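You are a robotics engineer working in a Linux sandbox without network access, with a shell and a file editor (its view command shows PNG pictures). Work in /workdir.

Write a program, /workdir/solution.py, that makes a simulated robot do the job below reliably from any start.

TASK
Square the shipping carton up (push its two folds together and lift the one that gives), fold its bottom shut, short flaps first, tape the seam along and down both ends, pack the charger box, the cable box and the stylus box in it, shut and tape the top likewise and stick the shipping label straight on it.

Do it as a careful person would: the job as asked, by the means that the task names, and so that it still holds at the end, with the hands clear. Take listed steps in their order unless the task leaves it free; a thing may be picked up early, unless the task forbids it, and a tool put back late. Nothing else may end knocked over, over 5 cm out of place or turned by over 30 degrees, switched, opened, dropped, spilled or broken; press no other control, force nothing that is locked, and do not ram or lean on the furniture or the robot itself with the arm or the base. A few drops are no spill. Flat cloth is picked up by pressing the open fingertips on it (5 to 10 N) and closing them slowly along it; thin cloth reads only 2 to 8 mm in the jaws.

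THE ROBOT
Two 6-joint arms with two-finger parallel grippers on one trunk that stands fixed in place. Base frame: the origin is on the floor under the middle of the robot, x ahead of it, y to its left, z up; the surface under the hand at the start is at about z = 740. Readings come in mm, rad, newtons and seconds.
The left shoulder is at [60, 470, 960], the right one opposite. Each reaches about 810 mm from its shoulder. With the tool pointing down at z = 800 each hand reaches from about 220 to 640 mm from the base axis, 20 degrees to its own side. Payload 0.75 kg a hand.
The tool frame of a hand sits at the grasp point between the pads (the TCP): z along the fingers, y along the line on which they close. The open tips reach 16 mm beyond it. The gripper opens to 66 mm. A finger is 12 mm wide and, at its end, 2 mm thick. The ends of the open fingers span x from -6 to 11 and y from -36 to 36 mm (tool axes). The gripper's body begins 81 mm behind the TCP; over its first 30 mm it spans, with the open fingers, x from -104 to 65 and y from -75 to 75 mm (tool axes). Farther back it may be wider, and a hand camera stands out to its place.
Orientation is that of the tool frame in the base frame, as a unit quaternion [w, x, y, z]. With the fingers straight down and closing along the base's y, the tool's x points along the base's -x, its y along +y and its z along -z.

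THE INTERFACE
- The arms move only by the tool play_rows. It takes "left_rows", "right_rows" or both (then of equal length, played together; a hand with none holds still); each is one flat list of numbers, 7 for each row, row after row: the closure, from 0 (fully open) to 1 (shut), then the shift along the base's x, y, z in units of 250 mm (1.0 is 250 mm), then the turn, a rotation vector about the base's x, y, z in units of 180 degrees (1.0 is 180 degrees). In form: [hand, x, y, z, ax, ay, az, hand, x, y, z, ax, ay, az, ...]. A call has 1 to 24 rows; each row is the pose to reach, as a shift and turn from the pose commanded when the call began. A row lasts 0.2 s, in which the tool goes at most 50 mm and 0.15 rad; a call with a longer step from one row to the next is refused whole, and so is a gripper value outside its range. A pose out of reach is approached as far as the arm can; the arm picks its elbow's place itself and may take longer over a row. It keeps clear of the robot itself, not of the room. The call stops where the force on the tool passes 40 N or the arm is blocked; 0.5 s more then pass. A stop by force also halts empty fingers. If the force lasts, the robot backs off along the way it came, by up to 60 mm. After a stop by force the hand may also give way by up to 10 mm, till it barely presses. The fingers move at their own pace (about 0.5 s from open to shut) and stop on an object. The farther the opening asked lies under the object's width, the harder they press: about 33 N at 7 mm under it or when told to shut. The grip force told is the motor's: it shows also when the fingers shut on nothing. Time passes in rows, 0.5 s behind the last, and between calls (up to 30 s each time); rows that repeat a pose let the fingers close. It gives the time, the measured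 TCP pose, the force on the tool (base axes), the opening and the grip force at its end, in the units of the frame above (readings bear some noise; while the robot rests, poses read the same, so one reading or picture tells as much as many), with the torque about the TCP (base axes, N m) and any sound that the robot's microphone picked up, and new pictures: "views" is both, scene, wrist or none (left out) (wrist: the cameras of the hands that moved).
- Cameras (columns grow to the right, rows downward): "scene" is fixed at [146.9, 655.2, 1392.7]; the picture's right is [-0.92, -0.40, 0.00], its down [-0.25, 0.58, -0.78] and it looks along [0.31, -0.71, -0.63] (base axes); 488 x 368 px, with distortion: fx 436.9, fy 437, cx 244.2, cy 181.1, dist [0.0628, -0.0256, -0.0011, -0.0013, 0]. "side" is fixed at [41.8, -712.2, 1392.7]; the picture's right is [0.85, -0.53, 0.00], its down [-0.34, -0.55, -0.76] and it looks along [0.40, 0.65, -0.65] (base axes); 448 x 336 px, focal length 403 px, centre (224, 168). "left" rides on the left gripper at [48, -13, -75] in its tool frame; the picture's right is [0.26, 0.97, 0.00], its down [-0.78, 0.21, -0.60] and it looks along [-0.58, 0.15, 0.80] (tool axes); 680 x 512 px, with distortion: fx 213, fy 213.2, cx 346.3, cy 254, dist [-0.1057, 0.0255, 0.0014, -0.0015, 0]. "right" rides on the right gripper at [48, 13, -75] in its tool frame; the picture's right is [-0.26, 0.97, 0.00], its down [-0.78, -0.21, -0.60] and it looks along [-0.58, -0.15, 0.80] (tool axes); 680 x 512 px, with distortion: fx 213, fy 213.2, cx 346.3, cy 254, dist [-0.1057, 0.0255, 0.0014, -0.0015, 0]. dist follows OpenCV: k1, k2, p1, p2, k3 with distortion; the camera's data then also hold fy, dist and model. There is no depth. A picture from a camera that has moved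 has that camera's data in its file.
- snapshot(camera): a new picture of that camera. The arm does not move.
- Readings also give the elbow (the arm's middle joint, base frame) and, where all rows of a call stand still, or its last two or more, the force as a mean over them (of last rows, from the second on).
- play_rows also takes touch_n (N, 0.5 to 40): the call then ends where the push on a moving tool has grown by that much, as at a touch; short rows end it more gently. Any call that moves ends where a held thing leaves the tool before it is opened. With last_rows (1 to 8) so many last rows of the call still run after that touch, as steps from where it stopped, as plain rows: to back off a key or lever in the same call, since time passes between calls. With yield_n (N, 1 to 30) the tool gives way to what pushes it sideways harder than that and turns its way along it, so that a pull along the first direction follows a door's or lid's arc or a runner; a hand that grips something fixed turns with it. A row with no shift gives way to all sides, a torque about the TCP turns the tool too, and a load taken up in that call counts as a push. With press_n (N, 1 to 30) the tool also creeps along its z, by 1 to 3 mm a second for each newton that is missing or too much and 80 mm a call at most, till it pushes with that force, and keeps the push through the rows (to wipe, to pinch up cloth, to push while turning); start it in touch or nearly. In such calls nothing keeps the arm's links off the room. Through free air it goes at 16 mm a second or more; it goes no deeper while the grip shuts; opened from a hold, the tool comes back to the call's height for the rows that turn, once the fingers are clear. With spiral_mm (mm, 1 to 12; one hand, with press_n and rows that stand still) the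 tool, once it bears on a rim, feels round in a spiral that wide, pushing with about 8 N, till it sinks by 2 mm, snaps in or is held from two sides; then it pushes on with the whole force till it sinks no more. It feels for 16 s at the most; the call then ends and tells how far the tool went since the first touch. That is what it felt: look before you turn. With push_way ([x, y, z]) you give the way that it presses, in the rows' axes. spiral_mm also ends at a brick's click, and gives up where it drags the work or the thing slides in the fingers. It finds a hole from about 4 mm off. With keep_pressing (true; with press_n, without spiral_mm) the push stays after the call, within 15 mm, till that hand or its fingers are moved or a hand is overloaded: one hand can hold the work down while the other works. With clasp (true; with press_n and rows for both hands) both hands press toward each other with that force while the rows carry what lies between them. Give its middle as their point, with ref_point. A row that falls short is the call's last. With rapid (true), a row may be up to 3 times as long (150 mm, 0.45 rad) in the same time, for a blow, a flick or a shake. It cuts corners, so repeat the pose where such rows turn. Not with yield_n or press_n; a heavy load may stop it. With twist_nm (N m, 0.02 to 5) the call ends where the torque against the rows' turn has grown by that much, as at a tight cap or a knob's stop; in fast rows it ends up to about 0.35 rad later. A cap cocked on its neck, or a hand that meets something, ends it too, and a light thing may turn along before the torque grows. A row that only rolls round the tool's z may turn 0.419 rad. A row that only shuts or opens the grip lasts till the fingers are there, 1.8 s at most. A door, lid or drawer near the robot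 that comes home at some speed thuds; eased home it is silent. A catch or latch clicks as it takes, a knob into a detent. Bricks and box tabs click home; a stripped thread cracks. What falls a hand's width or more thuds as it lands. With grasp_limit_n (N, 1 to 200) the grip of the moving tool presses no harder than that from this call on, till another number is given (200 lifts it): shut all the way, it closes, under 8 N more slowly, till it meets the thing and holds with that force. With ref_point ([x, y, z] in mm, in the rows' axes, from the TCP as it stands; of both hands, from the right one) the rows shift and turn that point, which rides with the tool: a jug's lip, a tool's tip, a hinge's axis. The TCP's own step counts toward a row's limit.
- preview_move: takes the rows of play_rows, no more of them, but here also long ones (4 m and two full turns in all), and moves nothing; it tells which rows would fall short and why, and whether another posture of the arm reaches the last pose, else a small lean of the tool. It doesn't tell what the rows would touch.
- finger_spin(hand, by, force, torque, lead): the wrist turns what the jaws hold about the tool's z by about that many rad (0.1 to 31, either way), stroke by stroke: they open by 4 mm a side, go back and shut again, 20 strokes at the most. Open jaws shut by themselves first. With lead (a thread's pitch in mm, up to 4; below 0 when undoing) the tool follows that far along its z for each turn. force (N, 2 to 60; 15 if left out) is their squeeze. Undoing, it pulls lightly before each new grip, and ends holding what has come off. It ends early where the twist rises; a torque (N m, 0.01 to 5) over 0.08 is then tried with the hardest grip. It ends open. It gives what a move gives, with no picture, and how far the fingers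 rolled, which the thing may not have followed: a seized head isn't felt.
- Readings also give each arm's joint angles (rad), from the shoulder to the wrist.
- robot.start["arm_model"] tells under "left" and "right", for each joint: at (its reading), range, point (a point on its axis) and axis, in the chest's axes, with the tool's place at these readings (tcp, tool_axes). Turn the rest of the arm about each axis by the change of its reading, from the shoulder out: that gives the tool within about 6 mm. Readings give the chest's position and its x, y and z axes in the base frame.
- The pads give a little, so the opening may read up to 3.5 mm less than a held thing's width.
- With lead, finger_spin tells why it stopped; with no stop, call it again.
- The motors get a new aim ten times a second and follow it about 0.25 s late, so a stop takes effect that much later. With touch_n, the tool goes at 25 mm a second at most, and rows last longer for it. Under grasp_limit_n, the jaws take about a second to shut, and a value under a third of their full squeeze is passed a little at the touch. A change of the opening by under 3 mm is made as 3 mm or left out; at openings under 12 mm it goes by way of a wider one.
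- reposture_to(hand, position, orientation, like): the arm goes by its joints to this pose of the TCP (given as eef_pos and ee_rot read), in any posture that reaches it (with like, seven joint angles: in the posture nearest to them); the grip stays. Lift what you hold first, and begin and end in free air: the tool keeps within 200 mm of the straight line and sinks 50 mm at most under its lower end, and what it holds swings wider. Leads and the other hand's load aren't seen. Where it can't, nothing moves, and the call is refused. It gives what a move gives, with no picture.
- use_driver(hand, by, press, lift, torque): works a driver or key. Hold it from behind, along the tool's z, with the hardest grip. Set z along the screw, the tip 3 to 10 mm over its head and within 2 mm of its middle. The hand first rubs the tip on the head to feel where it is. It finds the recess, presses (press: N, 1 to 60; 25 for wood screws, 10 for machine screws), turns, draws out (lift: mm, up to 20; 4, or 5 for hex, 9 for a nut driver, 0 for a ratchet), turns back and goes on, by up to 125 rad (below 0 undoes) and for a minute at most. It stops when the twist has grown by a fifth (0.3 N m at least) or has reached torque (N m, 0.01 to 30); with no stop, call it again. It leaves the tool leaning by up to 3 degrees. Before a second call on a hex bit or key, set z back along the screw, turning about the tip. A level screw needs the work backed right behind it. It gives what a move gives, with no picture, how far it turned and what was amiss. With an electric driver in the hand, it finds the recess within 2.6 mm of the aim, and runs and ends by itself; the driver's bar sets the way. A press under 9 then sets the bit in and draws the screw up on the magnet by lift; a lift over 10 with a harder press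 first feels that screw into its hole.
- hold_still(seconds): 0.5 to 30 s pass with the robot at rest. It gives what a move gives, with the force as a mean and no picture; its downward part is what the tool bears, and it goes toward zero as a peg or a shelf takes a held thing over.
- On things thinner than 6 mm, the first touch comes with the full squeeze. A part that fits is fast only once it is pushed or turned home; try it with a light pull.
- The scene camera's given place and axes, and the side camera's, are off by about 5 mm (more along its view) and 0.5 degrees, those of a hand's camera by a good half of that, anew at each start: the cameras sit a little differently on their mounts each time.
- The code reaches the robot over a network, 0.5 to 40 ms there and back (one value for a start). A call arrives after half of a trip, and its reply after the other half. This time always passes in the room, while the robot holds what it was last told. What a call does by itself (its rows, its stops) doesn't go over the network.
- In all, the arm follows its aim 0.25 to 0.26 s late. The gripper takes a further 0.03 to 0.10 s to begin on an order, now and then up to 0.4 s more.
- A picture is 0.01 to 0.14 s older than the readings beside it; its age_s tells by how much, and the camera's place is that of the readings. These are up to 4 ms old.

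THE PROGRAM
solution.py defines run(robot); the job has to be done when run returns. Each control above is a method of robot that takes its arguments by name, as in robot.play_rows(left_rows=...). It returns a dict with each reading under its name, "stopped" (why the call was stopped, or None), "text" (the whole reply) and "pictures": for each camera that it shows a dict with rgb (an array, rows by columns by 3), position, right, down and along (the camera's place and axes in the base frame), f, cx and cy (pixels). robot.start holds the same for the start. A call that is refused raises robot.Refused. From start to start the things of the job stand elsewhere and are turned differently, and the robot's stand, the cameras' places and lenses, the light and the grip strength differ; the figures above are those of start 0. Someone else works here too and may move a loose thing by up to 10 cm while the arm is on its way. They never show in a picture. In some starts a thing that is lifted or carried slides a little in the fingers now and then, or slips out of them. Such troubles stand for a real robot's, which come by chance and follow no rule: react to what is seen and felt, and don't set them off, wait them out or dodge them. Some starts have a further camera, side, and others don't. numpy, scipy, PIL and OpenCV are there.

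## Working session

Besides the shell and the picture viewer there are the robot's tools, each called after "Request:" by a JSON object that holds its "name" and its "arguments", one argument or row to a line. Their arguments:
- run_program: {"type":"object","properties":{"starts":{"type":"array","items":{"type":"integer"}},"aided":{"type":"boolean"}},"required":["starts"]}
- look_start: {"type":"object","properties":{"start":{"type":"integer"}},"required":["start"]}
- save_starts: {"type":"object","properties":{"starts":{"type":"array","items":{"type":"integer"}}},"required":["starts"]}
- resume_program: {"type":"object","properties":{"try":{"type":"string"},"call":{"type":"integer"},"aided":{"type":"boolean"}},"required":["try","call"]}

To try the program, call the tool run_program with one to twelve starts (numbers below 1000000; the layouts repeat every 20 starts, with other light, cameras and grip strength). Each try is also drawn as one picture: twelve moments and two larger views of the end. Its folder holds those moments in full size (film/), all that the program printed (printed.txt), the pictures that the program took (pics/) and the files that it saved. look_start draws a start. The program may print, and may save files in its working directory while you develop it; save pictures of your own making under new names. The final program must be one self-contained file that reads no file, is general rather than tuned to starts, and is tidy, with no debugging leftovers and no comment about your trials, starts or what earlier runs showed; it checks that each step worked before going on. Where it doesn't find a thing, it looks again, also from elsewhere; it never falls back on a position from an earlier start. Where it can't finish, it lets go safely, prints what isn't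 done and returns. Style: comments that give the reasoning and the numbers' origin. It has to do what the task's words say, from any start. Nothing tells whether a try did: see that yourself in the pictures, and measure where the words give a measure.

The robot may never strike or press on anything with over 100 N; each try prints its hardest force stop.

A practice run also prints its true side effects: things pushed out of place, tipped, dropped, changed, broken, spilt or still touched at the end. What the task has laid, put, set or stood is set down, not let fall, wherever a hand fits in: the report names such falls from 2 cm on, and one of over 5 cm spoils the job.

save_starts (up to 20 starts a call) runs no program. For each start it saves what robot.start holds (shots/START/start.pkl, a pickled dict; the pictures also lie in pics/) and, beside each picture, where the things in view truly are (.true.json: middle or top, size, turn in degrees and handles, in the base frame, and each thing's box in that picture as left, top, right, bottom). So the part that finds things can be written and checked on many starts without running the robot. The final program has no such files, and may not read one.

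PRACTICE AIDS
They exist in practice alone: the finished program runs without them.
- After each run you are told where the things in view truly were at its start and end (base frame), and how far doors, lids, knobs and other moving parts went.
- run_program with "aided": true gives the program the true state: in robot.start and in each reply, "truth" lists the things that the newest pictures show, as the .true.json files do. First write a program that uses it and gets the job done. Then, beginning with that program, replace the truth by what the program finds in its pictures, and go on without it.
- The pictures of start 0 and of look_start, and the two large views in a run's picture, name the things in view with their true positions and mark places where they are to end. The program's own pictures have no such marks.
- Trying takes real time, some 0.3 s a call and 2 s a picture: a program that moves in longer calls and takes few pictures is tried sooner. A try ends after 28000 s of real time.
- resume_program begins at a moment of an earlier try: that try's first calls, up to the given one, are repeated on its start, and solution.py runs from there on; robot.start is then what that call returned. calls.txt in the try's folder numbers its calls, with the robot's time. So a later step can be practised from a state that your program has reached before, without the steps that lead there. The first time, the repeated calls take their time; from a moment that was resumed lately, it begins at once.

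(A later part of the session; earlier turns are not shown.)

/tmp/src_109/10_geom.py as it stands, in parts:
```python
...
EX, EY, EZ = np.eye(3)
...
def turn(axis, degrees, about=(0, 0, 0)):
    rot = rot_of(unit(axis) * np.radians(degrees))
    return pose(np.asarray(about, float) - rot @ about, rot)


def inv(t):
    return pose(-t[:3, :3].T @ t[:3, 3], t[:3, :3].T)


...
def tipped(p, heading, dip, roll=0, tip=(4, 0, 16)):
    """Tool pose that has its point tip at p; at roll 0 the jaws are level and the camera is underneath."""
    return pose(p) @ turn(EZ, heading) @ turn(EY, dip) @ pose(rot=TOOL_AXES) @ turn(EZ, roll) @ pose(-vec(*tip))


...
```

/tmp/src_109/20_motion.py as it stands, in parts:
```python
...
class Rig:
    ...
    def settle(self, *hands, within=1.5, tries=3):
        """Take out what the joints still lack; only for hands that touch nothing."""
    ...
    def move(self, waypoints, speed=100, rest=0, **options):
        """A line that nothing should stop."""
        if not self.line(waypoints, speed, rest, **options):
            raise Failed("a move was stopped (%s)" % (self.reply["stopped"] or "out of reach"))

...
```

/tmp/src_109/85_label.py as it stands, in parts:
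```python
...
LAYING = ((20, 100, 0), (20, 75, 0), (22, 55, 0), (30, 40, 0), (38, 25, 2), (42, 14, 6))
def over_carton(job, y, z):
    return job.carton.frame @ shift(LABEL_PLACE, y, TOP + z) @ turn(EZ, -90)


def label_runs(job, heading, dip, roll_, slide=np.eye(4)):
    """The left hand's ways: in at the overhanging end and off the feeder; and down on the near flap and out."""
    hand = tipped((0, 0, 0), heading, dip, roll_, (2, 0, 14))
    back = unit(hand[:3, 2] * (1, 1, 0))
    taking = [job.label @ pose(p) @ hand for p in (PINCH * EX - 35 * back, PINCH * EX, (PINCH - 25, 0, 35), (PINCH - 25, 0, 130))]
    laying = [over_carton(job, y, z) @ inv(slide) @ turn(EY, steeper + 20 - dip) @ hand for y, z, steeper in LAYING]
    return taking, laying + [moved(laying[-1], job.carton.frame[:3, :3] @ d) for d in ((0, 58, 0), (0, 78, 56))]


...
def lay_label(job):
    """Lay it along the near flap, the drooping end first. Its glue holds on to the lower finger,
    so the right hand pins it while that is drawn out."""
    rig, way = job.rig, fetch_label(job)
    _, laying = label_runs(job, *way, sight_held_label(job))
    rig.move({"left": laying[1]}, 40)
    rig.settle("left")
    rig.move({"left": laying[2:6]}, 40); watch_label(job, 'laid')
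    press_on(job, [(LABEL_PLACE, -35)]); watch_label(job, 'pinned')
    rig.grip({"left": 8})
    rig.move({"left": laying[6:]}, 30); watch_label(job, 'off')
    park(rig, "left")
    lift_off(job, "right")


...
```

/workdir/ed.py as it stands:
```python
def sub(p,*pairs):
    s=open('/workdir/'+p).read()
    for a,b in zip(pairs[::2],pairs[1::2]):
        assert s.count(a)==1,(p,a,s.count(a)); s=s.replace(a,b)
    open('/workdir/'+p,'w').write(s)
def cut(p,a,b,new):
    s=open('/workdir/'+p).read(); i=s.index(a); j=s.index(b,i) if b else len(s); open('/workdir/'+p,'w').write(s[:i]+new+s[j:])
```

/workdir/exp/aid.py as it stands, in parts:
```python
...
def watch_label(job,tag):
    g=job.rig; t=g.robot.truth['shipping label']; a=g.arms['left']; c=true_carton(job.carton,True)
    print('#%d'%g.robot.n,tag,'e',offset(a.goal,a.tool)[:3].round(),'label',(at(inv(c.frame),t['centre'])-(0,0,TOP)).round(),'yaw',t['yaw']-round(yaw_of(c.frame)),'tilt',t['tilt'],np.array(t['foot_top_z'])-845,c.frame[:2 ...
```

```bash
cd /workdir && ls runs/109_start211/pics/*.png | xargs -n1 basename | sort -n | awk -F_ '$1>1060 && $1<1290' | tr '\n' ' '; echo; cat mont.py; sed -n 118,156p src/58_sight.py; grep -n "def watch_label" -A14 exp/*.py | head -40
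```

```text
1061_right.png 1063_right.png 1065_right.png 1068_right.png 1073_right.png 1075_right.png 1091_right.png 1094_left.png 1095_right.png 1096_scene.png 1097_side.png 1115_left.png 1116_right.png 1117_scene.png 1118_side.png 1135_left.png 1136_right.png 1137_scene.png 1138_side.png 1143_right.png 1146_right.png 1155_right.png 1157_left.png 1158_right.png 1159_scene.png 1160_side.png 1168_right.png 1170_right.png 1172_right.png 1174_right.png 1177_right.png 1182_right.png 1184_right.png 1186_right.png 1204_right.png 1207_left.png 1208_right.png 1209_scene.png 1210_side.png 1216_right.png 1218_right.png 1230_right.png 1232_left.png 1233_right.png 1234_scene.png 1235_side.png 1241_right.png 1243_right.png 1245_right.png 1248_right.png 1253_right.png 1255_right.png 1271_right.png 1274_left.png 1275_right.png 1276_scene.png 1277_side.png 1279_left.png 1280_right.png 1281_scene.png 1282_side.png 1286_left.png 
import sys,cv2,numpy as np
def mont(files,out,cols=2,scale=1.0,crop=None,label=True):
    ims=[]
    for f in files:
        im=cv2.imread(f) if isinstance(f,str) else f
        if crop: im=im[crop[1]:crop[3],crop[0]:crop[2]]
        im=cv2.resize(im,None,fx=scale,fy=scale,interpolation=cv2.INTER_CUBIC if scale>1 else cv2.INTER_AREA)
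        if label and isinstance(f,str): cv2.putText(im,f[-26:],(3,12),0,0.4,(0,255,255),1)
        ims.append(im)
    h=max(i.shape[0] for i in ims); w=max(i.shape[1] for i in ims)
    rows=(len(ims)+cols-1)//cols
    M=np.zeros((rows*h,cols*w,3),np.uint8)
    for k,i in enumerate(ims): M[k//cols*h:k//cols*h+i.shape[0],k%cols*w:k%cols*w+i.shape[1]]=i
    cv2.imwrite(out,M)
if __name__=='__main__':
    mont(sys.argv[4:],sys.argv[1],int(sys.argv[2]),float(sys.argv[3]))

def sight_gun(job):
    """Does the gun still lie where it was thought to? One on its back may not show from so near."""
    before = job.gun
    if spot_gun(job, [look(job.rig, "right")], around(job.gun, 200)) or before[2, 2] < 0:
        return gap(before, job.gun)[0] < 25
    seek_gun(job)
    return False


def sight_hold(job):
    view, tool = look(job.rig, "right"), job.rig.arms["right"].tool
    view.free[:] = 1
    gun, share = fit_hold(view, tool @ job.hold)
    print('   hold share %.2f' % share)
    if share < 0.4:
        raise Failed("the tape gun is not in the hand")
    set_hold(job, inv(tool) @ gun)


def sight_label(job):
    gaze(job.rig, "left", job.label[:3, 3], (-20, -50), (65,), 170, (0, 180, 90, -90))
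    if not spot_label(job, [look(job.rig, "left")], around(job.label, 170)):
        seek(job, "label", lambda views: spot_label(job, views, table_top(job)))


def sight_label_end(job, least):
    """Is the label still before the left hand? The arm's errors change with its posture, so the side and
    the height at which it shows from here are the ones that count; its distance is not seen as well."""
    view = look(job.rig, "left")
    shade(job, [view], "label", "feeder")
    (along, aside, _, rise), share = fit_label_end(view, job.label)
    print('   label end', along, aside, rise, 'share %.2f' % share)
    if still_there := share > least and abs(along) < 17:
        job.put_label(job.label @ shift(0, aside, rise))
    return still_there


def sight_held_label(job):
exp/aid.py:69:def watch_label(job,tag):
exp/aid.py-70-    g=job.rig; t=g.robot.truth['shipping label']; a=g.arms['left']; c=true_carton(job.carton,True)
exp/aid.py-71-    print('#%d'%g.robot.n,tag,'e',offset(a.goal,a.tool)[:3].round(),'label',(at(inv(c.frame),t['centre'])-(0,0,TOP)).round(),'yaw',t['yaw']-round(yaw_of(c.frame)),'tilt',t['tilt'],np.array(t['foot_top_z'])-845,c.frame[:2,3].round())
--
exp/chk.py:44:def watch_label(job,tag):
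exp/chk.py-45-    g=job.rig
exp/chk.py-46-    if not g.robot.truth: return
exp/chk.py-47-    t=g.robot.truth['shipping label']; a=g.arms['left']; c=true_carton(job.carton,True)
exp/chk.py-48-    print('#%d'%g.robot.n,tag,'e',offset(a.goal,a.tool)[:3].round(),'label',(at(inv(c.frame),t['centre'])-(0,0,TOP)).round(),'yaw',t['yaw']-round(yaw_of(c.frame)),'tilt',t['tilt'],np.array(t['foot_top_z'])-845,c.frame[:2,3].round())
```

```bash
cd /workdir && ls runs/109_start211/pics/*.png | xargs -n1 basename | sort -n | awk -F_ '$1>1278 && $1<1345' | tr '\n' ' '; F=$(ls runs/109_start211/pics/*.png | xargs -n1 basename | sort -n | awk -F_ '$1>1283 && $1<1345' | grep -v -E "scene|side" | head -6 | sed 's#^#runs/109_start211/pics/#'); python3 mont.py v/a.png 3 0.7 $F; grep -E "label way|label end|held label|laid|pinned e|off e|pressed e" runs/094_start37/out.txt runs/100_start51/out.txt runs/101_start66/out.txt runs/104_start77/out.txt runs/101_start60/out.txt| cut -c6-200
```

```text
1279_left.png 1280_right.png 1281_scene.png 1282_side.png 1286_left.png 1291_left.png 1303_right.png 1320_left.png 1321_right.png 1322_scene.png 1323_side.png 1332_left.png 1333_right.png 1334_scene.png 1335_side.png 1342_left.png 1343_right.png 1344_scene.png 094_start37/out.txt:   label way (0, 20, 90)
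094_start37/out.txt:   held label [-2.3 -4.3 -0.  32.  -0.2] share 0.86
094_start37/out.txt:#1014 laid e [1. 0. 1.] label [-39.  13.  12.] yaw -176.0 tilt 9 [-1. 24.] [ 394. -230.]
094_start37/out.txt:#1018 pinned e [2. 0. 0.] label [-39.  14.  12.] yaw -176.0 tilt 11 [-1. 24.] [ 394. -230.]
094_start37/out.txt:#1020 off e [-0.  1. -4.] label [-39.  15.   3.] yaw -176.0 tilt 0 [-1.  6.] [ 394. -230.]
094_start37/out.txt:#1036 pressed e [ 1.  2. 27.] label [-39.  15.   0.] yaw -175.0 tilt 0 [-1.  0.] [ 395. -228.]
100_start51/out.txt:   label way (0, 54, 90)
100_start51/out.txt:   held label [ 5.2 -2.5 -0.4 32.5  1.1] share 0.88
100_start51/out.txt:#993 laid e [1. 1. 1.] label [-30.  -2.  10.] yaw -179.0 tilt 0 [-1. 19.] [ 391. -214.]
100_start51/out.txt:#999 pinned e [ 2.  0. -2.] label [-31.  -2.   9.] yaw -179.0 tilt 0 [-1. 17.] [ 392. -213.]
100_start51/out.txt:#1001 off e [ 0.  0. -3.] label [-31.  -0.   1.] yaw -179.0 tilt 0 [-1.  2.] [ 392. -213.]
100_start51/out.txt:#1018 pressed e [ 1.  2. 27.] label [-31.   0.   1.] yaw -180.0 tilt 0 [-1.  0.] [ 394. -209.]
101_start66/out.txt:   label way (-15, 20, -90)
101_start66/out.txt:   label way (-15, 20, -90)
101_start66/out.txt:   held label [-0.9  4.  -1.6 29.7  0.2] share 0.26
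101_start66/out.txt:   label way (-15, 20, -90)
101_start66/out.txt:   label way (-15, 20, -90)
101_start66/out.txt:   label way (-15, 20, -90)
101_start66/out.txt:   held label [-2.1 -7.   1.  30.4  0.9] share 0.88
101_start66/out.txt:#1121 laid e [ 0. -1.  1.] label [-36.  -1.  13.] yaw -185.0 tilt 10 [ 0. 27.] [ 385. -219.]
101_start66/out.txt:#1125 pinned e [ 1. -2.  2.] label [-36.  -1.  14.] yaw -185.0 tilt 12 [-1. 28.] [ 385. -219.]
101_start66/out.txt:#1127 off e [-0. -1. -2.] label [-34.   1.   2.] yaw -184.0 tilt 5 [0. 5.] [ 385. -219.]
101_start66/out.txt:#1139 pressed e [-0. -2. -2.] label [-34.   1.   1.] yaw -184.0 tilt 0 [-1.  0.] [ 388. -215.]
104_start77/out.txt:   label way (0, 20, 90)
104_start77/out.txt:   label end -0.21535711770835175 -0.3854107044313514 -0.4475992841583375 share 0.83
104_start77/out.txt:   held label [-3.6 -0.6 -0.2 31.6 -0.5] share 0.88
104_start77/out.txt:#356 laid e [-2. -0. -0.] label [-30.  34.  12.] yaw -181.0 tilt 7 [-1. 23.] [ 393. -232.]
104_start77/out.txt:#362 pinned e [-1. -0. -1.] label [-29.  33.  11.] yaw -181.0 tilt 8 [-1. 22.] [ 393. -232.]
104_start77/out.txt:#364 off e [-1.  0. -4.] label [-29.  36.   3.] yaw -182.0 tilt 6 [-1.  5.] [ 393. -232.]
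104_start77/out.txt:#380 pressed e [-0.  0. 28.] label [-30.  36.   1.] yaw -181.0 tilt 0 [-1.  0.] [ 394. -230.]
101_start60/out.txt:   label way (-15, 20, -90)
101_start60/out.txt:   held label [ 3.1  4.2  0.7 35.6  1.8] share 0.88
101_start60/out.txt:#1337 laid e [ 2. -2.  2.] label [-37.   0.  13.] yaw -183.0 tilt 9 [ 0. 25.] [ 373. -213.]
101_start60/out.txt:#1342 pinned e [ 2. -3.  3.] label [-37.  -1.  13.] yaw -183.0 tilt 10 [-1. 25.] [ 374. -213.]
101_start60/out.txt:#1344 off e [ 1. -2. -2.] label [-37.   2.   2.] yaw -182.0 tilt 3 [-1.  2.] [ 373. -212.]
101_start60/out.txt:#1359 pressed e [ 2. -4. -2.] label [-36.   2.   1.] yaw -182.0 tilt 0 [-1.  0.] [ 377. -207.]
```

View /workdir/v/a.png

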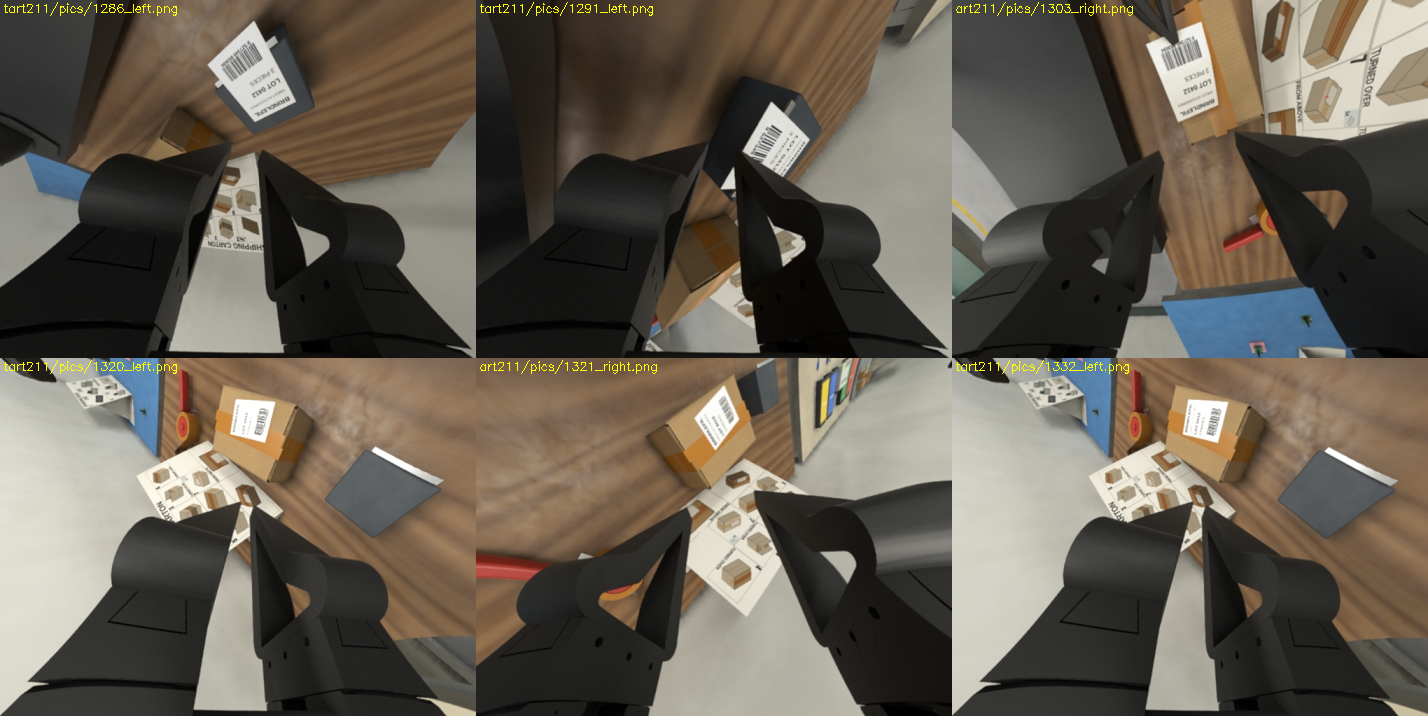

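```bash
cd /workdir && grep -n "^def tipped" -A10 src/*.py | cut -d- -f3- ; grep -n "^def turn" -A8 src/10_geom.py; python3 - <<'E'
import sys; sys.path.insert(0,'/workdir')
from ed import sub
p='src/85_label.py'
sub(p,"""    laying = [over_carton(job, y, z) @ inv(slide) @ turn(EY, steeper + 20 - dip) @ hand for y, z, steeper in LAYING]
""","""    # Pads that come from aside twist the label, which would land on one corner and askew; so they are levelled across it.
    pitched = turn(EY, 20 - dip) @ hand
    level = turn(EX, np.degrees(np.arctan(pitched[1, 1] / pitched[2, 1]))) @ pitched
    laying = [over_carton(job, y, z) @ inv(slide) @ turn(EY, steeper) @ level for y, z, steeper in LAYING]
""")
sub(p,"""    rig.move({"left": laying[1]}, 40)
    rig.settle("left")
""","""    watch_label(job, 'held')
    rig.move({"left": laying[1]}, 40); watch_label(job, 'low')
    rig.settle("left"); watch_label(job, 'settled')
""")
E
cat > /tmp/lv.py <<'E'
import sys; sys.path.insert(0,'/workdir'); sys.argv=sys.argv[:1]
from mock import *
np.set_printoptions(precision=3)
for h,d,r in ((0,20,90),(-15,20,-90),(-15,20,90),(15,30,90),(-30,54,90)):
    hand=tipped((0,0,0),h,d,r,(2,0,14)); p=turn(EY,20-d)@hand; a=np.degrees(np.arctan(p[1,1]/p[2,1])); lv=turn(EX,a)@p
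    # label's patch in the pads: turned about the level axis across the fingers by dip
    patch=turn(EZ,h)@turn(EY,d)@turn(EZ,-h); rel=inv(hand)@patch
    print(h,d,r,'roll %.1f'%a,'normal',lv[:3,1],'patch x old',(p@rel)[:3,0],'y',(p@rel)[:3,1],'new',(lv@rel)[:3,0],(lv@rel)[:3,1])
E
python3 /tmp/lv.py
```

```text
src/10_geom.py:125:def tipped(p, heading, dip, roll=0, tip=(4, 0, 16)):
    """Tool pose that has its point tip at p; at roll 0 the jaws are level and the camera is underneath."""
    return pose(p) @ turn(EZ, heading) @ turn(EY, dip) @ pose(rot=TOOL_AXES) @ turn(EZ, roll) @ pose(-vec(*tip))


def shoulder(hand):
    return vec(60, -470 * SIDE[hand], 960)


def spin(axis, a):
    c, s = np.cos(a), np.sin(a)
56:def turn(axis, degrees, about=(0, 0, 0)):
57-    rot = rot_of(unit(axis) * np.radians(degrees))
58-    return pose(np.asarray(about, float) - rot @ about, rot)
59-
60-
61-def inv(t):
62-    return pose(-t[:3, :3].T @ t[:3, 3], t[:3, :3].T)
63-
64-
0 20 90 roll 0.0 normal [0.342 0.    0.94 ] patch x old [ 0.94  -0.    -0.342] y [-0.  1.  0.] new [ 0.94  -0.    -0.342] [-0.  1.  0.]
-15 20 -90 roll -5.4 normal [-0.33   0.    -0.944] patch x old [ 0.944  0.015 -0.33 ] y [0.015 0.996 0.089] new [ 0.944 -0.016 -0.33 ] [ 0.015  1.    -0.005]
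-15 20 90 roll -5.4 normal [ 0.33  -0.     0.944] patch x old [ 0.944  0.015 -0.33 ] y [0.015 0.996 0.089] new [ 0.944 -0.016 -0.33 ] [ 0.015  1.    -0.005]
15 30 90 roll 7.9 normal [0.325 0.    0.946] patch x old [ 0.946 -0.033 -0.324] y [-0.011  0.991 -0.133] new [ 0.946  0.011 -0.325] [-0.011  1.     0.004]
-30 54 90 roll -24.7 normal [ 0.252 -0.     0.968] patch x old [ 0.965  0.178 -0.195] y [-0.078  0.897  0.435] new [ 0.965  0.081 -0.251] [-0.078  0.997  0.02 ]
```

```bash
cd /workdir && export OMP_NUM_THREADS=1 && (python3 mock.py 0 5 6 > /tmp/m1.txt & python3 mock.py 8 11 19 > /tmp/m2.txt; wait; cut -c1-200 /tmp/m1.txt /tmp/m2.txt; grep "label way" /tmp/mock{0,5,6,8,11,19}.txt) && ./go 12
```

```text
0 11s ok ["standing it up 8 right ['stand_up:1866', 'robot']"]
5 17s ok []
6 17s ok []
8 25s ok ["standing it up 8 right ['stand_up:1866', 'robot']", "packing 2 left ['pack:1665', 'put_aside:1619', 'carry:1575', 'robot']"]
11 16s ok ["squaring the carton 1 left ['square:2662', 'open_up:1841', 'robot']", "labelling 6 left ['stick_label:2515', 'lay_label:2500', 'robot']"]
19 18s ok ["standing it up 8 right ['stand_up:1866', 'robot']", "packing 8 right ['pack:1665', 'carry:1575', 'robot']"]
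/tmp/mock0.txt:   label way (-15, 20, 90)
/tmp/mock5.txt:   label way (-15, 20, 90)
/tmp/mock6.txt:   label way (0, 20, 90)
/tmp/mock8.txt:   label way (0, 20, 90)
/tmp/mock11.txt:   label way (0, 54, 90)
/tmp/mock19.txt:   label way (-15, 20, 90)
```

Request:
{"name": "run_program", "arguments": {
  "starts": [211,231,206,208,200,217,219],
  "aided": true
}}

```text
start 211: the program ran to its end; ended at 2131 s after 1257 calls; force stops 5, the hardest at 41 N; side effects: none; picture: runs/110_start211/film.png
truly, at the start (base frame, mm): shipping carton middle [300.0, -242.0, 742.0], turned -78.0 degrees; charger box middle [264.0, -54.0, 758.0], turned 162.0 degrees; shipping carton inside top [256.0, -251.0, 818.0], turned -78.0 degrees; cable box middle [262.0, 247.0, 752.0], turned 175.0 degrees; stylus box middle [412.0, -20.0, 751.0], turned -176.0 degrees; shipping label middle [335.0, 88.0, 815.0], turned -89.0 degrees; label feeder middle [361.0, 89.0, 777.0], turned -89.0 degrees; shipping carton back top flap middle [417.0, -371.0, 751.0], turned to 0.0 degrees (shut 90.0, open 0.0); shipping carton back wall middle [330.0, -388.0, 751.0], turned to 178.0 degrees (shut 90.0, open 0.0); leaflet middle [622.0, -259.0, 873.0], turned -92.0 degrees; shipping carton front top flap middle [387.0, -224.0, 742.0], turned to 0.0 degrees (shut 90.0, open 0.0); shipping carton left top flap middle [376.0, -190.0, 748.0], turned to 0.0 degrees (shut 90.0, open 0.0); shipping carton left wall middle [292.0, -207.0, 748.0], turned to 2.0 degrees (shut 90.0, open 0.0); shipping carton back bottom flap middle [243.0, -406.0, 751.0], turned to 0.0 degrees (shut 90.0, open 0.0); shipping carton left bottom flap middle [209.0, -224.0, 748.0], turned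 to 0.0 degrees (shut 90.0, open 0.0); shipping carton front bottom flap middle [213.0, -259.0, 742.0], turned to 0.0 degrees (shut 90.0, open 0.0)
truly, at the end (base frame, mm): shipping carton middle [458.0, -197.0, 792.0], turned -77.0 degrees; shipping label middle [353.0, -214.0, 845.0], turned -167.0 degrees; shipping carton right top flap middle [401.0, -283.0, 837.0], turned to 92.6 degrees (shut 90.0, open 0.0); shipping carton back top flap middle [344.0, -218.0, 843.0], turned to 90.4 degrees (shut 90.0, open 0.0); shipping carton front top flap middle [421.0, -205.0, 843.0], turned to 90.3 degrees (shut 90.0, open 0.0); shipping carton right wall middle [408.0, -320.0, 792.0], turned to 92.1 degrees (shut 90.0, open 0.0); shipping carton back wall middle [307.0, -226.0, 792.0], turned to 87.9 degrees (shut 90.0, open 0.0); shipping carton left top flap middle [364.0, -140.0, 838.0], turned to 92.1 degrees (shut 90.0, open 0.0); shipping carton left wall middle [357.0, -103.0, 792.0], turned to 92.1 degrees (shut 90.0, open 0.0); leaflet middle [622.0, -259.0, 873.0], turned -92.0 degrees
truly, parts that move: shipping carton back top flap turns from 90 (shut) to 0 (open) degrees: 0 at the start, -46.4 to 90.4 on the way, 90.4 at the end; shipping carton back wall turns from 90 (shut) to 0 (open) degrees: 178 at the start, 45 to 178 on the way, 87.9 at the end; shipping carton front top flap turns from 90 (shut) to 0 (open) degrees: 0 at the start, -46.2 to 90.4 on the way, 90.3 at the end; shipping carton left top flap turns from 90 (shut) to 0 (open) degrees: 0 at the start, 0 to 152.3 on the way, 92.1 at the end; shipping carton left wall turns from 90 (shut) to 0 (open) degrees: 2 at the start, 2 to 135 on the way, 92.1 at the end; shipping carton back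 bottom flap turns from 90 (shut) to 0 (open) degrees: 0 at the start, -1.8 to 90.5 on the way, 90 at the end; shipping carton left bottom flap turns from 90 (shut) to 0 (open) degrees: 0 at the start, 0 to 154.2 on the way, 89.7 at the end; shipping carton front bottom flap turns from 90 (shut) to 0 (open) degrees: 0 at the start, 0 to 90.5 on the way, 90 at the end

start 231: the program ran to its end; ended at 1970 s after 1135 calls; force stops 1, the hardest at 40 N; side effects: none; picture: runs/110_start231/film.png
truly, at the start (base frame, mm): shipping carton middle [299.0, -242.0, 742.0], turned -78.0 degrees; charger box middle [264.0, -54.0, 758.0], turned 162.0 degrees; shipping carton inside top [256.0, -251.0, 818.0], turned -78.0 degrees; cable box middle [262.0, 247.0, 752.0], turned 175.0 degrees; stylus box middle [412.0, -20.0, 751.0], turned -176.0 degrees; shipping label middle [335.0, 88.0, 815.0], turned -89.0 degrees; label feeder middle [361.0, 89.0, 777.0], turned -89.0 degrees; shipping carton left top flap middle [376.0, -190.0, 748.0], turned to 0.0 degrees (shut 90.0, open 0.0); shipping carton left wall middle [292.0, -207.0, 748.0], turned to 2.0 degrees (shut 90.0, open 0.0); shipping carton left bottom flap middle [209.0, -224.0, 748.0], turned to 0.0 degrees (shut 90.0, open 0.0); shipping carton front top flap middle [387.0, -224.0, 742.0], turned to 0.0 degrees (shut 90.0, open 0.0); shipping carton back wall middle [330.0, -388.0, 751.0], turned to 178.0 degrees (shut 90.0, open 0.0); shipping carton back top flap middle [417.0, -371.0, 751.0], turned to 0.0 degrees (shut 90.0, open 0.0); shipping carton front bottom flap middle [212.0, -259.0, 742.0], turned to 0.0 degrees (shut 90.0, open 0.0); shipping carton back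 bottom flap middle [243.0, -406.0, 751.0], turned to 0.0 degrees (shut 90.0, open 0.0); shipping carton right wall middle [337.0, -423.0, 744.0], turned to 2.0 degrees (shut 90.0, open 0.0)
truly, at the end (base frame, mm): shipping carton middle [473.0, -198.0, 792.0], turned -85.0 degrees; shipping label middle [364.0, -209.0, 845.0], turned -175.0 degrees; shipping carton right top flap middle [402.0, -281.0, 838.0], turned to 92.0 degrees (shut 90.0, open 0.0); shipping carton back top flap middle [358.0, -213.0, 843.0], turned to 90.4 degrees (shut 90.0, open 0.0); shipping carton right wall middle [406.0, -319.0, 792.0], turned to 88.1 degrees (shut 90.0, open 0.0); shipping carton front top flap middle [435.0, -201.0, 843.0], turned to 90.3 degrees (shut 90.0, open 0.0); shipping carton back wall middle [320.0, -216.0, 792.0], turned to 91.9 degrees (shut 90.0, open 0.0); shipping carton left top flap middle [391.0, -134.0, 839.0], turned to 90.5 degrees (shut 90.0, open 0.0); shipping carton left wall middle [386.0, -96.0, 792.0], turned to 88.1 degrees (shut 90.0, open 0.0); leaflet middle [622.0, -259.0, 873.0], turned -92.0 degrees
truly, parts that move: shipping carton left top flap turns from 90 (shut) to 0 (open) degrees: 0 at the start, 0 to 153.2 on the way, 90.5 at the end; shipping carton left wall turns from 90 (shut) to 0 (open) degrees: 2 at the start, 2 to 135 on the way, 88.1 at the end; shipping carton left bottom flap turns from 90 (shut) to 0 (open) degrees: 0 at the start, 0 to 155.4 on the way, 89.8 at the end; shipping carton front top flap turns from 90 (shut) to 0 (open) degrees: 0 at the start, -42.6 to 90.4 on the way, 90.3 at the end; shipping carton back wall turns from 90 (shut) to 0 (open) degrees: 178 at the start, 45 to 178 on the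 way, 91.9 at the end; shipping carton back top flap turns from 90 (shut) to 0 (open) degrees: 0 at the start, -49.1 to 90.4 on the way, 90.4 at the end; shipping carton front bottom flap turns from 90 (shut) to 0 (open) degrees: 0 at the start, 0 to 90.5 on the way, 90.1 at the end; shipping carton back bottom flap turns from 90 (shut) to 0 (open) degrees: 0 at the start, -1.8 to 90.5 on the way, 90 at the end

start 206: the program ran to its end; ended at 1837 s after 1060 calls; force stops 0; side effects: none; picture: runs/110_start206/film.png
truly, at the start (base frame, mm): charger box middle [461.0, -119.0, 758.0], turned -162.0 degrees; shipping carton inside top [430.0, -275.0, 818.0], turned -90.0 degrees; cable box middle [495.0, 139.0, 752.0], turned 20.0 degrees; stylus box middle [425.0, 32.0, 751.0], turned 161.0 degrees; shipping label middle [585.0, -5.0, 815.0], turned -90.0 degrees; shipping carton left bottom flap middle [390.0, -240.0, 748.0], turned to 0.0 degrees (shut 90.0, open 0.0); shipping carton front bottom flap middle [386.0, -275.0, 742.0], turned to 0.0 degrees (shut 90.0, open 0.0); shipping carton back bottom flap middle [386.0, -425.0, 751.0], turned to 0.0 degrees (shut 90.0, open 0.0); shipping carton left wall middle [475.0, -240.0, 748.0], turned to 2.0 degrees (shut 90.0, open 0.0); shipping carton right bottom flap middle [390.0, -460.0, 744.0], turned to -0.0 degrees (shut 90.0, open 0.0); shipping carton back wall middle [475.0, -425.0, 751.0], turned to 178.0 degrees (shut 90.0, open 0.0); shipping carton right wall middle [475.0, -460.0, 744.0], turned to 2.0 degrees (shut 90.0, open 0.0); shipping carton left top flap middle [560.0, -240.0, 748.0], turned to 0.0 degrees (shut 90.0, open 0.0); shipping carton front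 top flap middle [564.0, -275.0, 742.0], turned to 0.0 degrees (shut 90.0, open 0.0); label feeder middle [611.0, -5.0, 777.0], turned -90.0 degrees; shipping carton back top flap middle [564.0, -425.0, 751.0], turned to 0.0 degrees (shut 90.0, open 0.0)
truly, at the end (base frame, mm): shipping carton middle [459.0, -205.0, 792.0], turned -80.0 degrees; shipping label middle [351.0, -218.0, 845.0], turned -170.0 degrees; shipping carton right top flap middle [396.0, -290.0, 839.0], turned to 90.7 degrees (shut 90.0, open 0.0); shipping carton back top flap middle [346.0, -225.0, 843.0], turned to 90.4 degrees (shut 90.0, open 0.0); shipping carton front top flap middle [422.0, -211.0, 843.0], turned to 90.3 degrees (shut 90.0, open 0.0); shipping carton right wall middle [403.0, -328.0, 792.0], turned to 89.8 degrees (shut 90.0, open 0.0); shipping carton back wall middle [308.0, -231.0, 792.0], turned to 90.2 degrees (shut 90.0, open 0.0); shipping carton left top flap middle [371.0, -145.0, 838.0], turned to 91.0 degrees (shut 90.0, open 0.0); shipping carton left wall middle [364.0, -108.0, 792.0], turned to 89.8 degrees (shut 90.0, open 0.0)
truly, parts that move: shipping carton left bottom flap turns from 90 (shut) to 0 (open) degrees: 0 at the start, 0 to 153.8 on the way, 89.8 at the end; shipping carton front bottom flap turns from 90 (shut) to 0 (open) degrees: 0 at the start, 0 to 90.6 on the way, 90.1 at the end; shipping carton back bottom flap turns from 90 (shut) to 0 (open) degrees: 0 at the start, -1.8 to 90.6 on the way, 90.3 at the end; shipping carton left wall turns from 90 (shut) to 0 (open) degrees: 2 at the start, 2 to 135 on the way, 89.8 at the end; shipping carton right bottom flap turns from 90 (shut) to 0 (open) degrees: -0 at the start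, -0 to 156.5 on the way, 89.8 at the end; shipping carton back wall turns from 90 (shut) to 0 (open) degrees: 178 at the start, 45 to 178 on the way, 90.2 at the end; shipping carton right wall turns from 90 (shut) to 0 (open) degrees: 2 at the start, 2 to 135 on the way, 89.8 at the end; shipping carton left top flap turns from 90 (shut) to 0 (open) degrees: 0 at the start, 0 to 150.3 on the way, 91 at the end

start 208: the program ran to its end; ended at 1869 s after 1074 calls; force stops 0; side effects: none; picture: runs/110_start208/film.png
truly, at the start (base frame, mm): shipping carton middle [317.0, -161.0, 742.0], turned -65.0 degrees; charger box middle [313.0, 25.0, 758.0], turned -87.0 degrees; shipping carton inside top [277.0, -180.0, 818.0], turned -65.0 degrees; cable box middle [230.0, 209.0, 752.0], turned -72.0 degrees; stylus box middle [270.0, 110.0, 751.0], turned 10.0 degrees; shipping label middle [470.0, 54.0, 815.0], turned -70.0 degrees; shipping carton back wall middle [380.0, -297.0, 751.0], turned to 178.0 degrees (shut 90.0, open 0.0); shipping carton back top flap middle [461.0, -260.0, 751.0], turned to 0.0 degrees (shut 90.0, open 0.0); shipping carton right wall middle [395.0, -330.0, 744.0], turned to 2.0 degrees (shut 90.0, open 0.0); shipping carton right top flap middle [472.0, -294.0, 744.0], turned to -0.0 degrees (shut 90.0, open 0.0); shipping carton front top flap middle [398.0, -124.0, 742.0], turned to 0.0 degrees (shut 90.0, open 0.0); shipping carton left wall middle [303.0, -129.0, 748.0], turned to 2.0 degrees (shut 90.0, open 0.0); shipping carton back bottom flap middle [299.0, -335.0, 751.0], turned to 0.0 degrees (shut 90.0, open 0.0); shipping carton left top flap middle [380.0, -94.0, 748.0], turned to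 0.0 degrees (shut 90.0, open 0.0); shipping carton right bottom flap middle [318.0, -365.0, 744.0], turned to -0.0 degrees (shut 90.0, open 0.0); shipping carton front bottom flap middle [237.0, -199.0, 742.0], turned to 0.0 degrees (shut 90.0, open 0.0)
truly, at the end (base frame, mm): shipping carton middle [499.0, -202.0, 792.0], turned -85.0 degrees; shipping label middle [374.0, -201.0, 845.0], turned -170.0 degrees; shipping carton right top flap middle [428.0, -285.0, 839.0], turned to 90.8 degrees (shut 90.0, open 0.0); shipping carton back top flap middle [385.0, -218.0, 843.0], turned to 90.3 degrees (shut 90.0, open 0.0); shipping carton right wall middle [433.0, -323.0, 792.0], turned to 87.6 degrees (shut 90.0, open 0.0); shipping carton front top flap middle [461.0, -205.0, 843.0], turned to 90.3 degrees (shut 90.0, open 0.0); shipping carton back wall middle [347.0, -221.0, 792.0], turned to 92.4 degrees (shut 90.0, open 0.0); shipping carton left top flap middle [418.0, -138.0, 839.0], turned to 90.5 degrees (shut 90.0, open 0.0); red tape gun middle [350.0, -585.0, 769.0], turned 31.0 degrees; shipping carton left wall middle [413.0, -100.0, 792.0], turned to 87.6 degrees (shut 90.0, open 0.0); leaflet middle [633.0, -243.0, 873.0], turned -88.0 degrees
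truly, parts that move: shipping carton back wall turns from 90 (shut) to 0 (open) degrees: 178 at the start, 45 to 178 on the way, 92.4 at the end; shipping carton back top flap turns from 90 (shut) to 0 (open) degrees: 0 at the start, -47 to 90.4 on the way, 90.3 at the end; shipping carton right wall turns from 90 (shut) to 0 (open) degrees: 2 at the start, 2 to 135 on the way, 87.6 at the end; shipping carton right top flap turns from 90 (shut) to 0 (open) degrees: -0 at the start, -0 to 150.2 on the way, 90.8 at the end; shipping carton front top flap turns from 90 (shut) to 0 (open) degrees: 0 at the start, -44.9 to 90.4 on the way, 90.3 at the end; shipping carton left wall turns from 90 (shut) to 0 (open) degrees: 2 at the start, 2 to 135 on the way, 87.6 at the end; shipping carton back bottom flap turns from 90 (shut) to 0 (open) degrees: 0 at the start, -1.8 to 90.4 on the way, 90 at the end; shipping carton left top flap turns from 90 (shut) to 0 (open) degrees: 0 at the start, 0 to 152.1 on the way, 90.5 at the end

start 200: the program ran to its end; ended at 1728 s after 1010 calls; force stops 0; side effects: none; picture: runs/110_start200/film.png
truly, at the start (base frame, mm): shipping carton middle [375.0, -110.0, 742.0], turned -92.0 degrees; charger box middle [419.0, 226.0, 758.0], turned 76.0 degrees; shipping carton inside top [331.0, -108.0, 818.0], turned -92.0 degrees; cable box middle [403.0, 78.0, 752.0], turned -49.0 degrees; stylus box middle [281.0, 178.0, 751.0], turned -80.0 degrees; shipping label middle [585.0, 111.0, 815.0], turned -67.0 degrees; shipping carton left bottom flap middle [292.0, -72.0, 748.0], turned to 0.0 degrees (shut 90.0, open 0.0); shipping carton front bottom flap middle [287.0, -107.0, 742.0], turned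 to 0.0 degrees (shut 90.0, open 0.0); shipping carton left wall middle [377.0, -75.0, 748.0], turned to 2.0 degrees (shut 90.0, open 0.0); shipping carton back bottom flap middle [281.0, -257.0, 751.0], turned to 0.0 degrees (shut 90.0, open 0.0); shipping carton back wall middle [369.0, -260.0, 751.0], turned to 178.0 degrees (shut 90.0, open 0.0); shipping carton left top flap middle [461.0, -78.0, 748.0], turned to 0.0 degrees (shut 90.0, open 0.0); shipping carton front top flap middle [464.0, -114.0, 742.0], turned to 0.0 degrees (shut 90.0, open 0.0); shipping carton right bottom flap middle [283.0, -292.0, 744.0], turned to -0.0 degrees (shut 90.0, open 0.0); shipping carton right wall middle [368.0, -295.0, 744.0], turned to 2.0 degrees (shut 90.0, open 0.0); shipping carton back top flap middle [458.0, -263.0, 751.0], turned to 0.0 degrees (shut 90.0, open 0.0)
truly, at the end (base frame, mm): shipping carton middle [450.0, -198.0, 792.0], turned -82.0 degrees; shipping label middle [343.0, -213.0, 845.0], turned -172.0 degrees; shipping carton right top flap middle [384.0, -283.0, 839.0], turned to 90.9 degrees (shut 90.0, open 0.0); shipping carton back top flap middle [336.0, -218.0, 843.0], turned to 90.4 degrees (shut 90.0, open 0.0); shipping carton right wall middle [390.0, -321.0, 792.0], turned to 88.6 degrees (shut 90.0, open 0.0); shipping carton front top flap middle [412.0, -203.0, 843.0], turned to 90.3 degrees (shut 90.0, open 0.0); shipping carton back wall middle [298.0, -223.0, 792.0], turned to 91.4 degrees (shut 90.0, open 0.0); shipping carton left top flap middle [364.0, -137.0, 838.0], turned to 91.2 degrees (shut 90.0, open 0.0); shipping carton left wall middle [358.0, -100.0, 792.0], turned to 88.6 degrees (shut 90.0, open 0.0)
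truly, parts that move: shipping carton left bottom flap turns from 90 (shut) to 0 (open) degrees: 0 at the start, 0 to 153.4 on the way, 89.8 at the end; shipping carton front bottom flap turns from 90 (shut) to 0 (open) degrees: 0 at the start, 0 to 90.6 on the way, 90.1 at the end; shipping carton left wall turns from 90 (shut) to 0 (open) degrees: 2 at the start, 2 to 135 on the way, 88.6 at the end; shipping carton back bottom flap turns from 90 (shut) to 0 (open) degrees: 0 at the start, -1.8 to 90.5 on the way, 90.1 at the end; shipping carton back wall turns from 90 (shut) to 0 (open) degrees: 178 at the start, 45 to 178 on the way, 91.4 at the end; shipping carton left top flap turns from 90 (shut) to 0 (open) degrees: 0 at the start, 0 to 150.5 on the way, 91.2 at the end; shipping carton front top flap turns from 90 (shut) to 0 (open) degrees: 0 at the start, -46.9 to 90.4 on the way, 90.3 at the end; shipping carton right bottom flap turns from 90 (shut) to 0 (open) degrees: -0 at the start, -0 to 155.1 on the way, 89.8 at the end

start 217: the program ran to its end; ended at 1792 s after 1023 calls; force stops 0; side effects: none; picture: runs/110_start217/film.png
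truly, at the start (base frame, mm): shipping carton middle [475.0, -275.0, 742.0], turned -90.0 degrees; charger box middle [454.0, -111.0, 758.0], turned -21.0 degrees; shipping carton inside top [430.0, -275.0, 818.0], turned -90.0 degrees; cable box middle [446.0, 138.0, 752.0], turned -80.0 degrees; stylus box middle [415.0, 30.0, 751.0], turned 174.0 degrees; shipping label middle [585.0, -5.0, 815.0], turned -90.0 degrees; shipping carton left bottom flap middle [390.0, -240.0, 748.0], turned to 0.0 degrees (shut 90.0, open 0.0); shipping carton front bottom flap middle [386.0, -275.0, 742.0], turned to 0.0 degrees (shut 90.0, open 0.0); shipping carton left wall middle [475.0, -240.0, 748.0], turned to 2.0 degrees (shut 90.0, open 0.0); shipping carton back bottom flap middle [386.0, -425.0, 751.0], turned to 0.0 degrees (shut 90.0, open 0.0); label feeder middle [611.0, -5.0, 777.0], turned -90.0 degrees; shipping carton back wall middle [475.0, -425.0, 751.0], turned to 178.0 degrees (shut 90.0, open 0.0); shipping carton right bottom flap middle [390.0, -460.0, 744.0], turned to -0.0 degrees (shut 90.0, open 0.0); shipping carton left top flap middle [560.0, -240.0, 748.0], turned to 0.0 degrees (shut 90.0, open 0.0); shipping carton front top flap middle [564.0, -275.0, 742.0], turned to 0.0 degrees (shut 90.0, open 0.0); shipping carton right wall middle [475.0, -460.0, 744.0], turned to 2.0 degrees (shut 90.0, open 0.0)
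truly, at the end (base frame, mm): shipping carton middle [473.0, -217.0, 792.0], turned -84.0 degrees; shipping label middle [358.0, -211.0, 845.0], turned -170.0 degrees; shipping carton right top flap middle [403.0, -302.0, 839.0], turned to 90.0 degrees (shut 90.0, open 0.0); shipping carton back top flap middle [359.0, -236.0, 843.0], turned to 90.3 degrees (shut 90.0, open 0.0); shipping carton front top flap middle [435.0, -221.0, 843.0], turned to 90.2 degrees (shut 90.0, open 0.0); shipping carton right wall middle [409.0, -340.0, 792.0], turned to 87.4 degrees (shut 90.0, open 0.0); shipping carton back wall middle [321.0, -240.0, 792.0], turned to 92.6 degrees (shut 90.0, open 0.0); shipping carton left top flap middle [390.0, -155.0, 839.0], turned to 90.0 degrees (shut 90.0, open 0.0); shipping carton left wall middle [384.0, -118.0, 792.0], turned to 87.4 degrees (shut 90.0, open 0.0)
truly, parts that move: shipping carton left bottom flap turns from 90 (shut) to 0 (open) degrees: 0 at the start, 0 to 155.7 on the way, 89.7 at the end; shipping carton front bottom flap turns from 90 (shut) to 0 (open) degrees: 0 at the start, 0 to 90.4 on the way, 90.1 at the end; shipping carton left wall turns from 90 (shut) to 0 (open) degrees: 2 at the start, 2 to 135 on the way, 87.4 at the end; shipping carton back bottom flap turns from 90 (shut) to 0 (open) degrees: 0 at the start, -2 to 90.3 on the way, 90.1 at the end; shipping carton back wall turns from 90 (shut) to 0 (open) degrees: 178 at the start, 45 to 178 on the way, 92.6 at the end; shipping carton right bottom flap turns from 90 (shut) to 0 (open) degrees: -0 at the start, -0 to 154.7 on the way, 89.7 at the end; shipping carton left top flap turns from 90 (shut) to 0 (open) degrees: 0 at the start, 0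 to 150.2 on the way, 90 at the end; shipping carton front top flap turns from 90 (shut) to 0 (open) degrees: 0 at the start, -47.9 to 90.3 on the way, 90.2 at the end

start 219: the program ran to its end; ended at 2104 s after 1268 calls; force stops 0; side effects: none; picture: runs/110_start219/film.png
truly, at the start (base frame, mm): shipping carton middle [401.0, -132.0, 742.0], turned -90.0 degrees; charger box middle [370.0, 62.0, 758.0], turned -165.0 degrees; shipping carton inside top [357.0, -132.0, 818.0], turned -90.0 degrees; cable box middle [375.0, 262.0, 752.0], turned -33.0 degrees; stylus box middle [257.0, 96.0, 751.0], turned -95.0 degrees; shipping label middle [523.0, 117.0, 815.0], turned -60.0 degrees; shipping carton back wall middle [402.0, -282.0, 751.0], turned to 178.0 degrees (shut 90.0, open 0.0); shipping carton left wall middle [401.0, -97.0, 748.0], turned to 2.0 degrees (shut 90.0, open 0.0); shipping carton front bottom flap middle [312.0, -132.0, 742.0], turned to 0.0 degrees (shut 90.0, open 0.0); shipping carton back bottom flap middle [313.0, -282.0, 751.0], turned to 0.0 degrees (shut 90.0, open 0.0); shipping carton left bottom flap middle [316.0, -97.0, 748.0], turned to 0.0 degrees (shut 90.0, open 0.0); shipping carton right wall middle [402.0, -317.0, 744.0], turned to 2.0 degrees (shut 90.0, open 0.0); shipping carton front top flap middle [490.0, -132.0, 742.0], turned to 0.0 degrees (shut 90.0, open 0.0); shipping carton back top flap middle [490.0, -282.0, 751.0], turned to 0.0 degrees (shut 90.0, open 0.0); shipping carton left top flap middle [486.0, -97.0, 748.0], turned to 0.0 degrees (shut 90.0, open 0.0); shipping carton right bottom flap middle [317.0, -317.0, 744.0], turned to -0.0 degrees (shut 90.0,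 open 0.0)
truly, at the end (base frame, mm): shipping carton middle [503.0, -198.0, 792.0], turned -81.0 degrees; shipping label middle [632.0, 5.0, 815.0], turned 105.0 degrees; shipping carton right top flap middle [438.0, -286.0, 839.0], turned to 90.6 degrees (shut 90.0, open 0.0); shipping carton back top flap middle [390.0, -222.0, 843.0], turned to 90.3 degrees (shut 90.0, open 0.0); shipping carton right wall middle [445.0, -323.0, 792.0], turned to 87.7 degrees (shut 90.0, open 0.0); shipping carton front top flap middle [465.0, -204.0, 843.0], turned to 90.3 degrees (shut 90.0, open 0.0); shipping carton back wall middle [352.0, -228.0, 792.0], turned to 92.3 degrees (shut 90.0, open 0.0); shipping carton left top flap middle [417.0, -140.0, 839.0], turned to 90.3 degrees (shut 90.0, open 0.0); shipping carton left wall middle [410.0, -102.0, 792.0], turned to 87.7 degrees (shut 90.0, open 0.0)
truly, parts that move: shipping carton back wall turns from 90 (shut) to 0 (open) degrees: 178 at the start, 45.6 to 178 on the way, 92.3 at the end; shipping carton left wall turns from 90 (shut) to 0 (open) degrees: 2 at the start, 2 to 134.4 on the way, 87.7 at the end; shipping carton front bottom flap turns from 90 (shut) to 0 (open) degrees: 0 at the start, 0 to 90.4 on the way, 90 at the end; shipping carton back bottom flap turns from 90 (shut) to 0 (open) degrees: 0 at the start, -1.8 to 90.4 on the way, 90 at the end; shipping carton left bottom flap turns from 90 (shut) to 0 (open) degrees: 0 at the start, 0 to 155.8 on the way, 89.7 at the end; shipping carton right wall turns from 90 (shut) to 0 (open) degrees: 2 at the start, 2 to 134.4 on the way, 87.7 at the end; shipping carton front top flap turns from 90 (shut) to 0 (open) degrees: 0 at the start, -43.2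 to 90.4 on the way, 90.3 at the end; shipping carton back top flap turns from 90 (shut) to 0 (open) degrees: 0 at the start, -49.4 to 90.3 on the way, 90.3 at the end
GAVE UP at labelling
```

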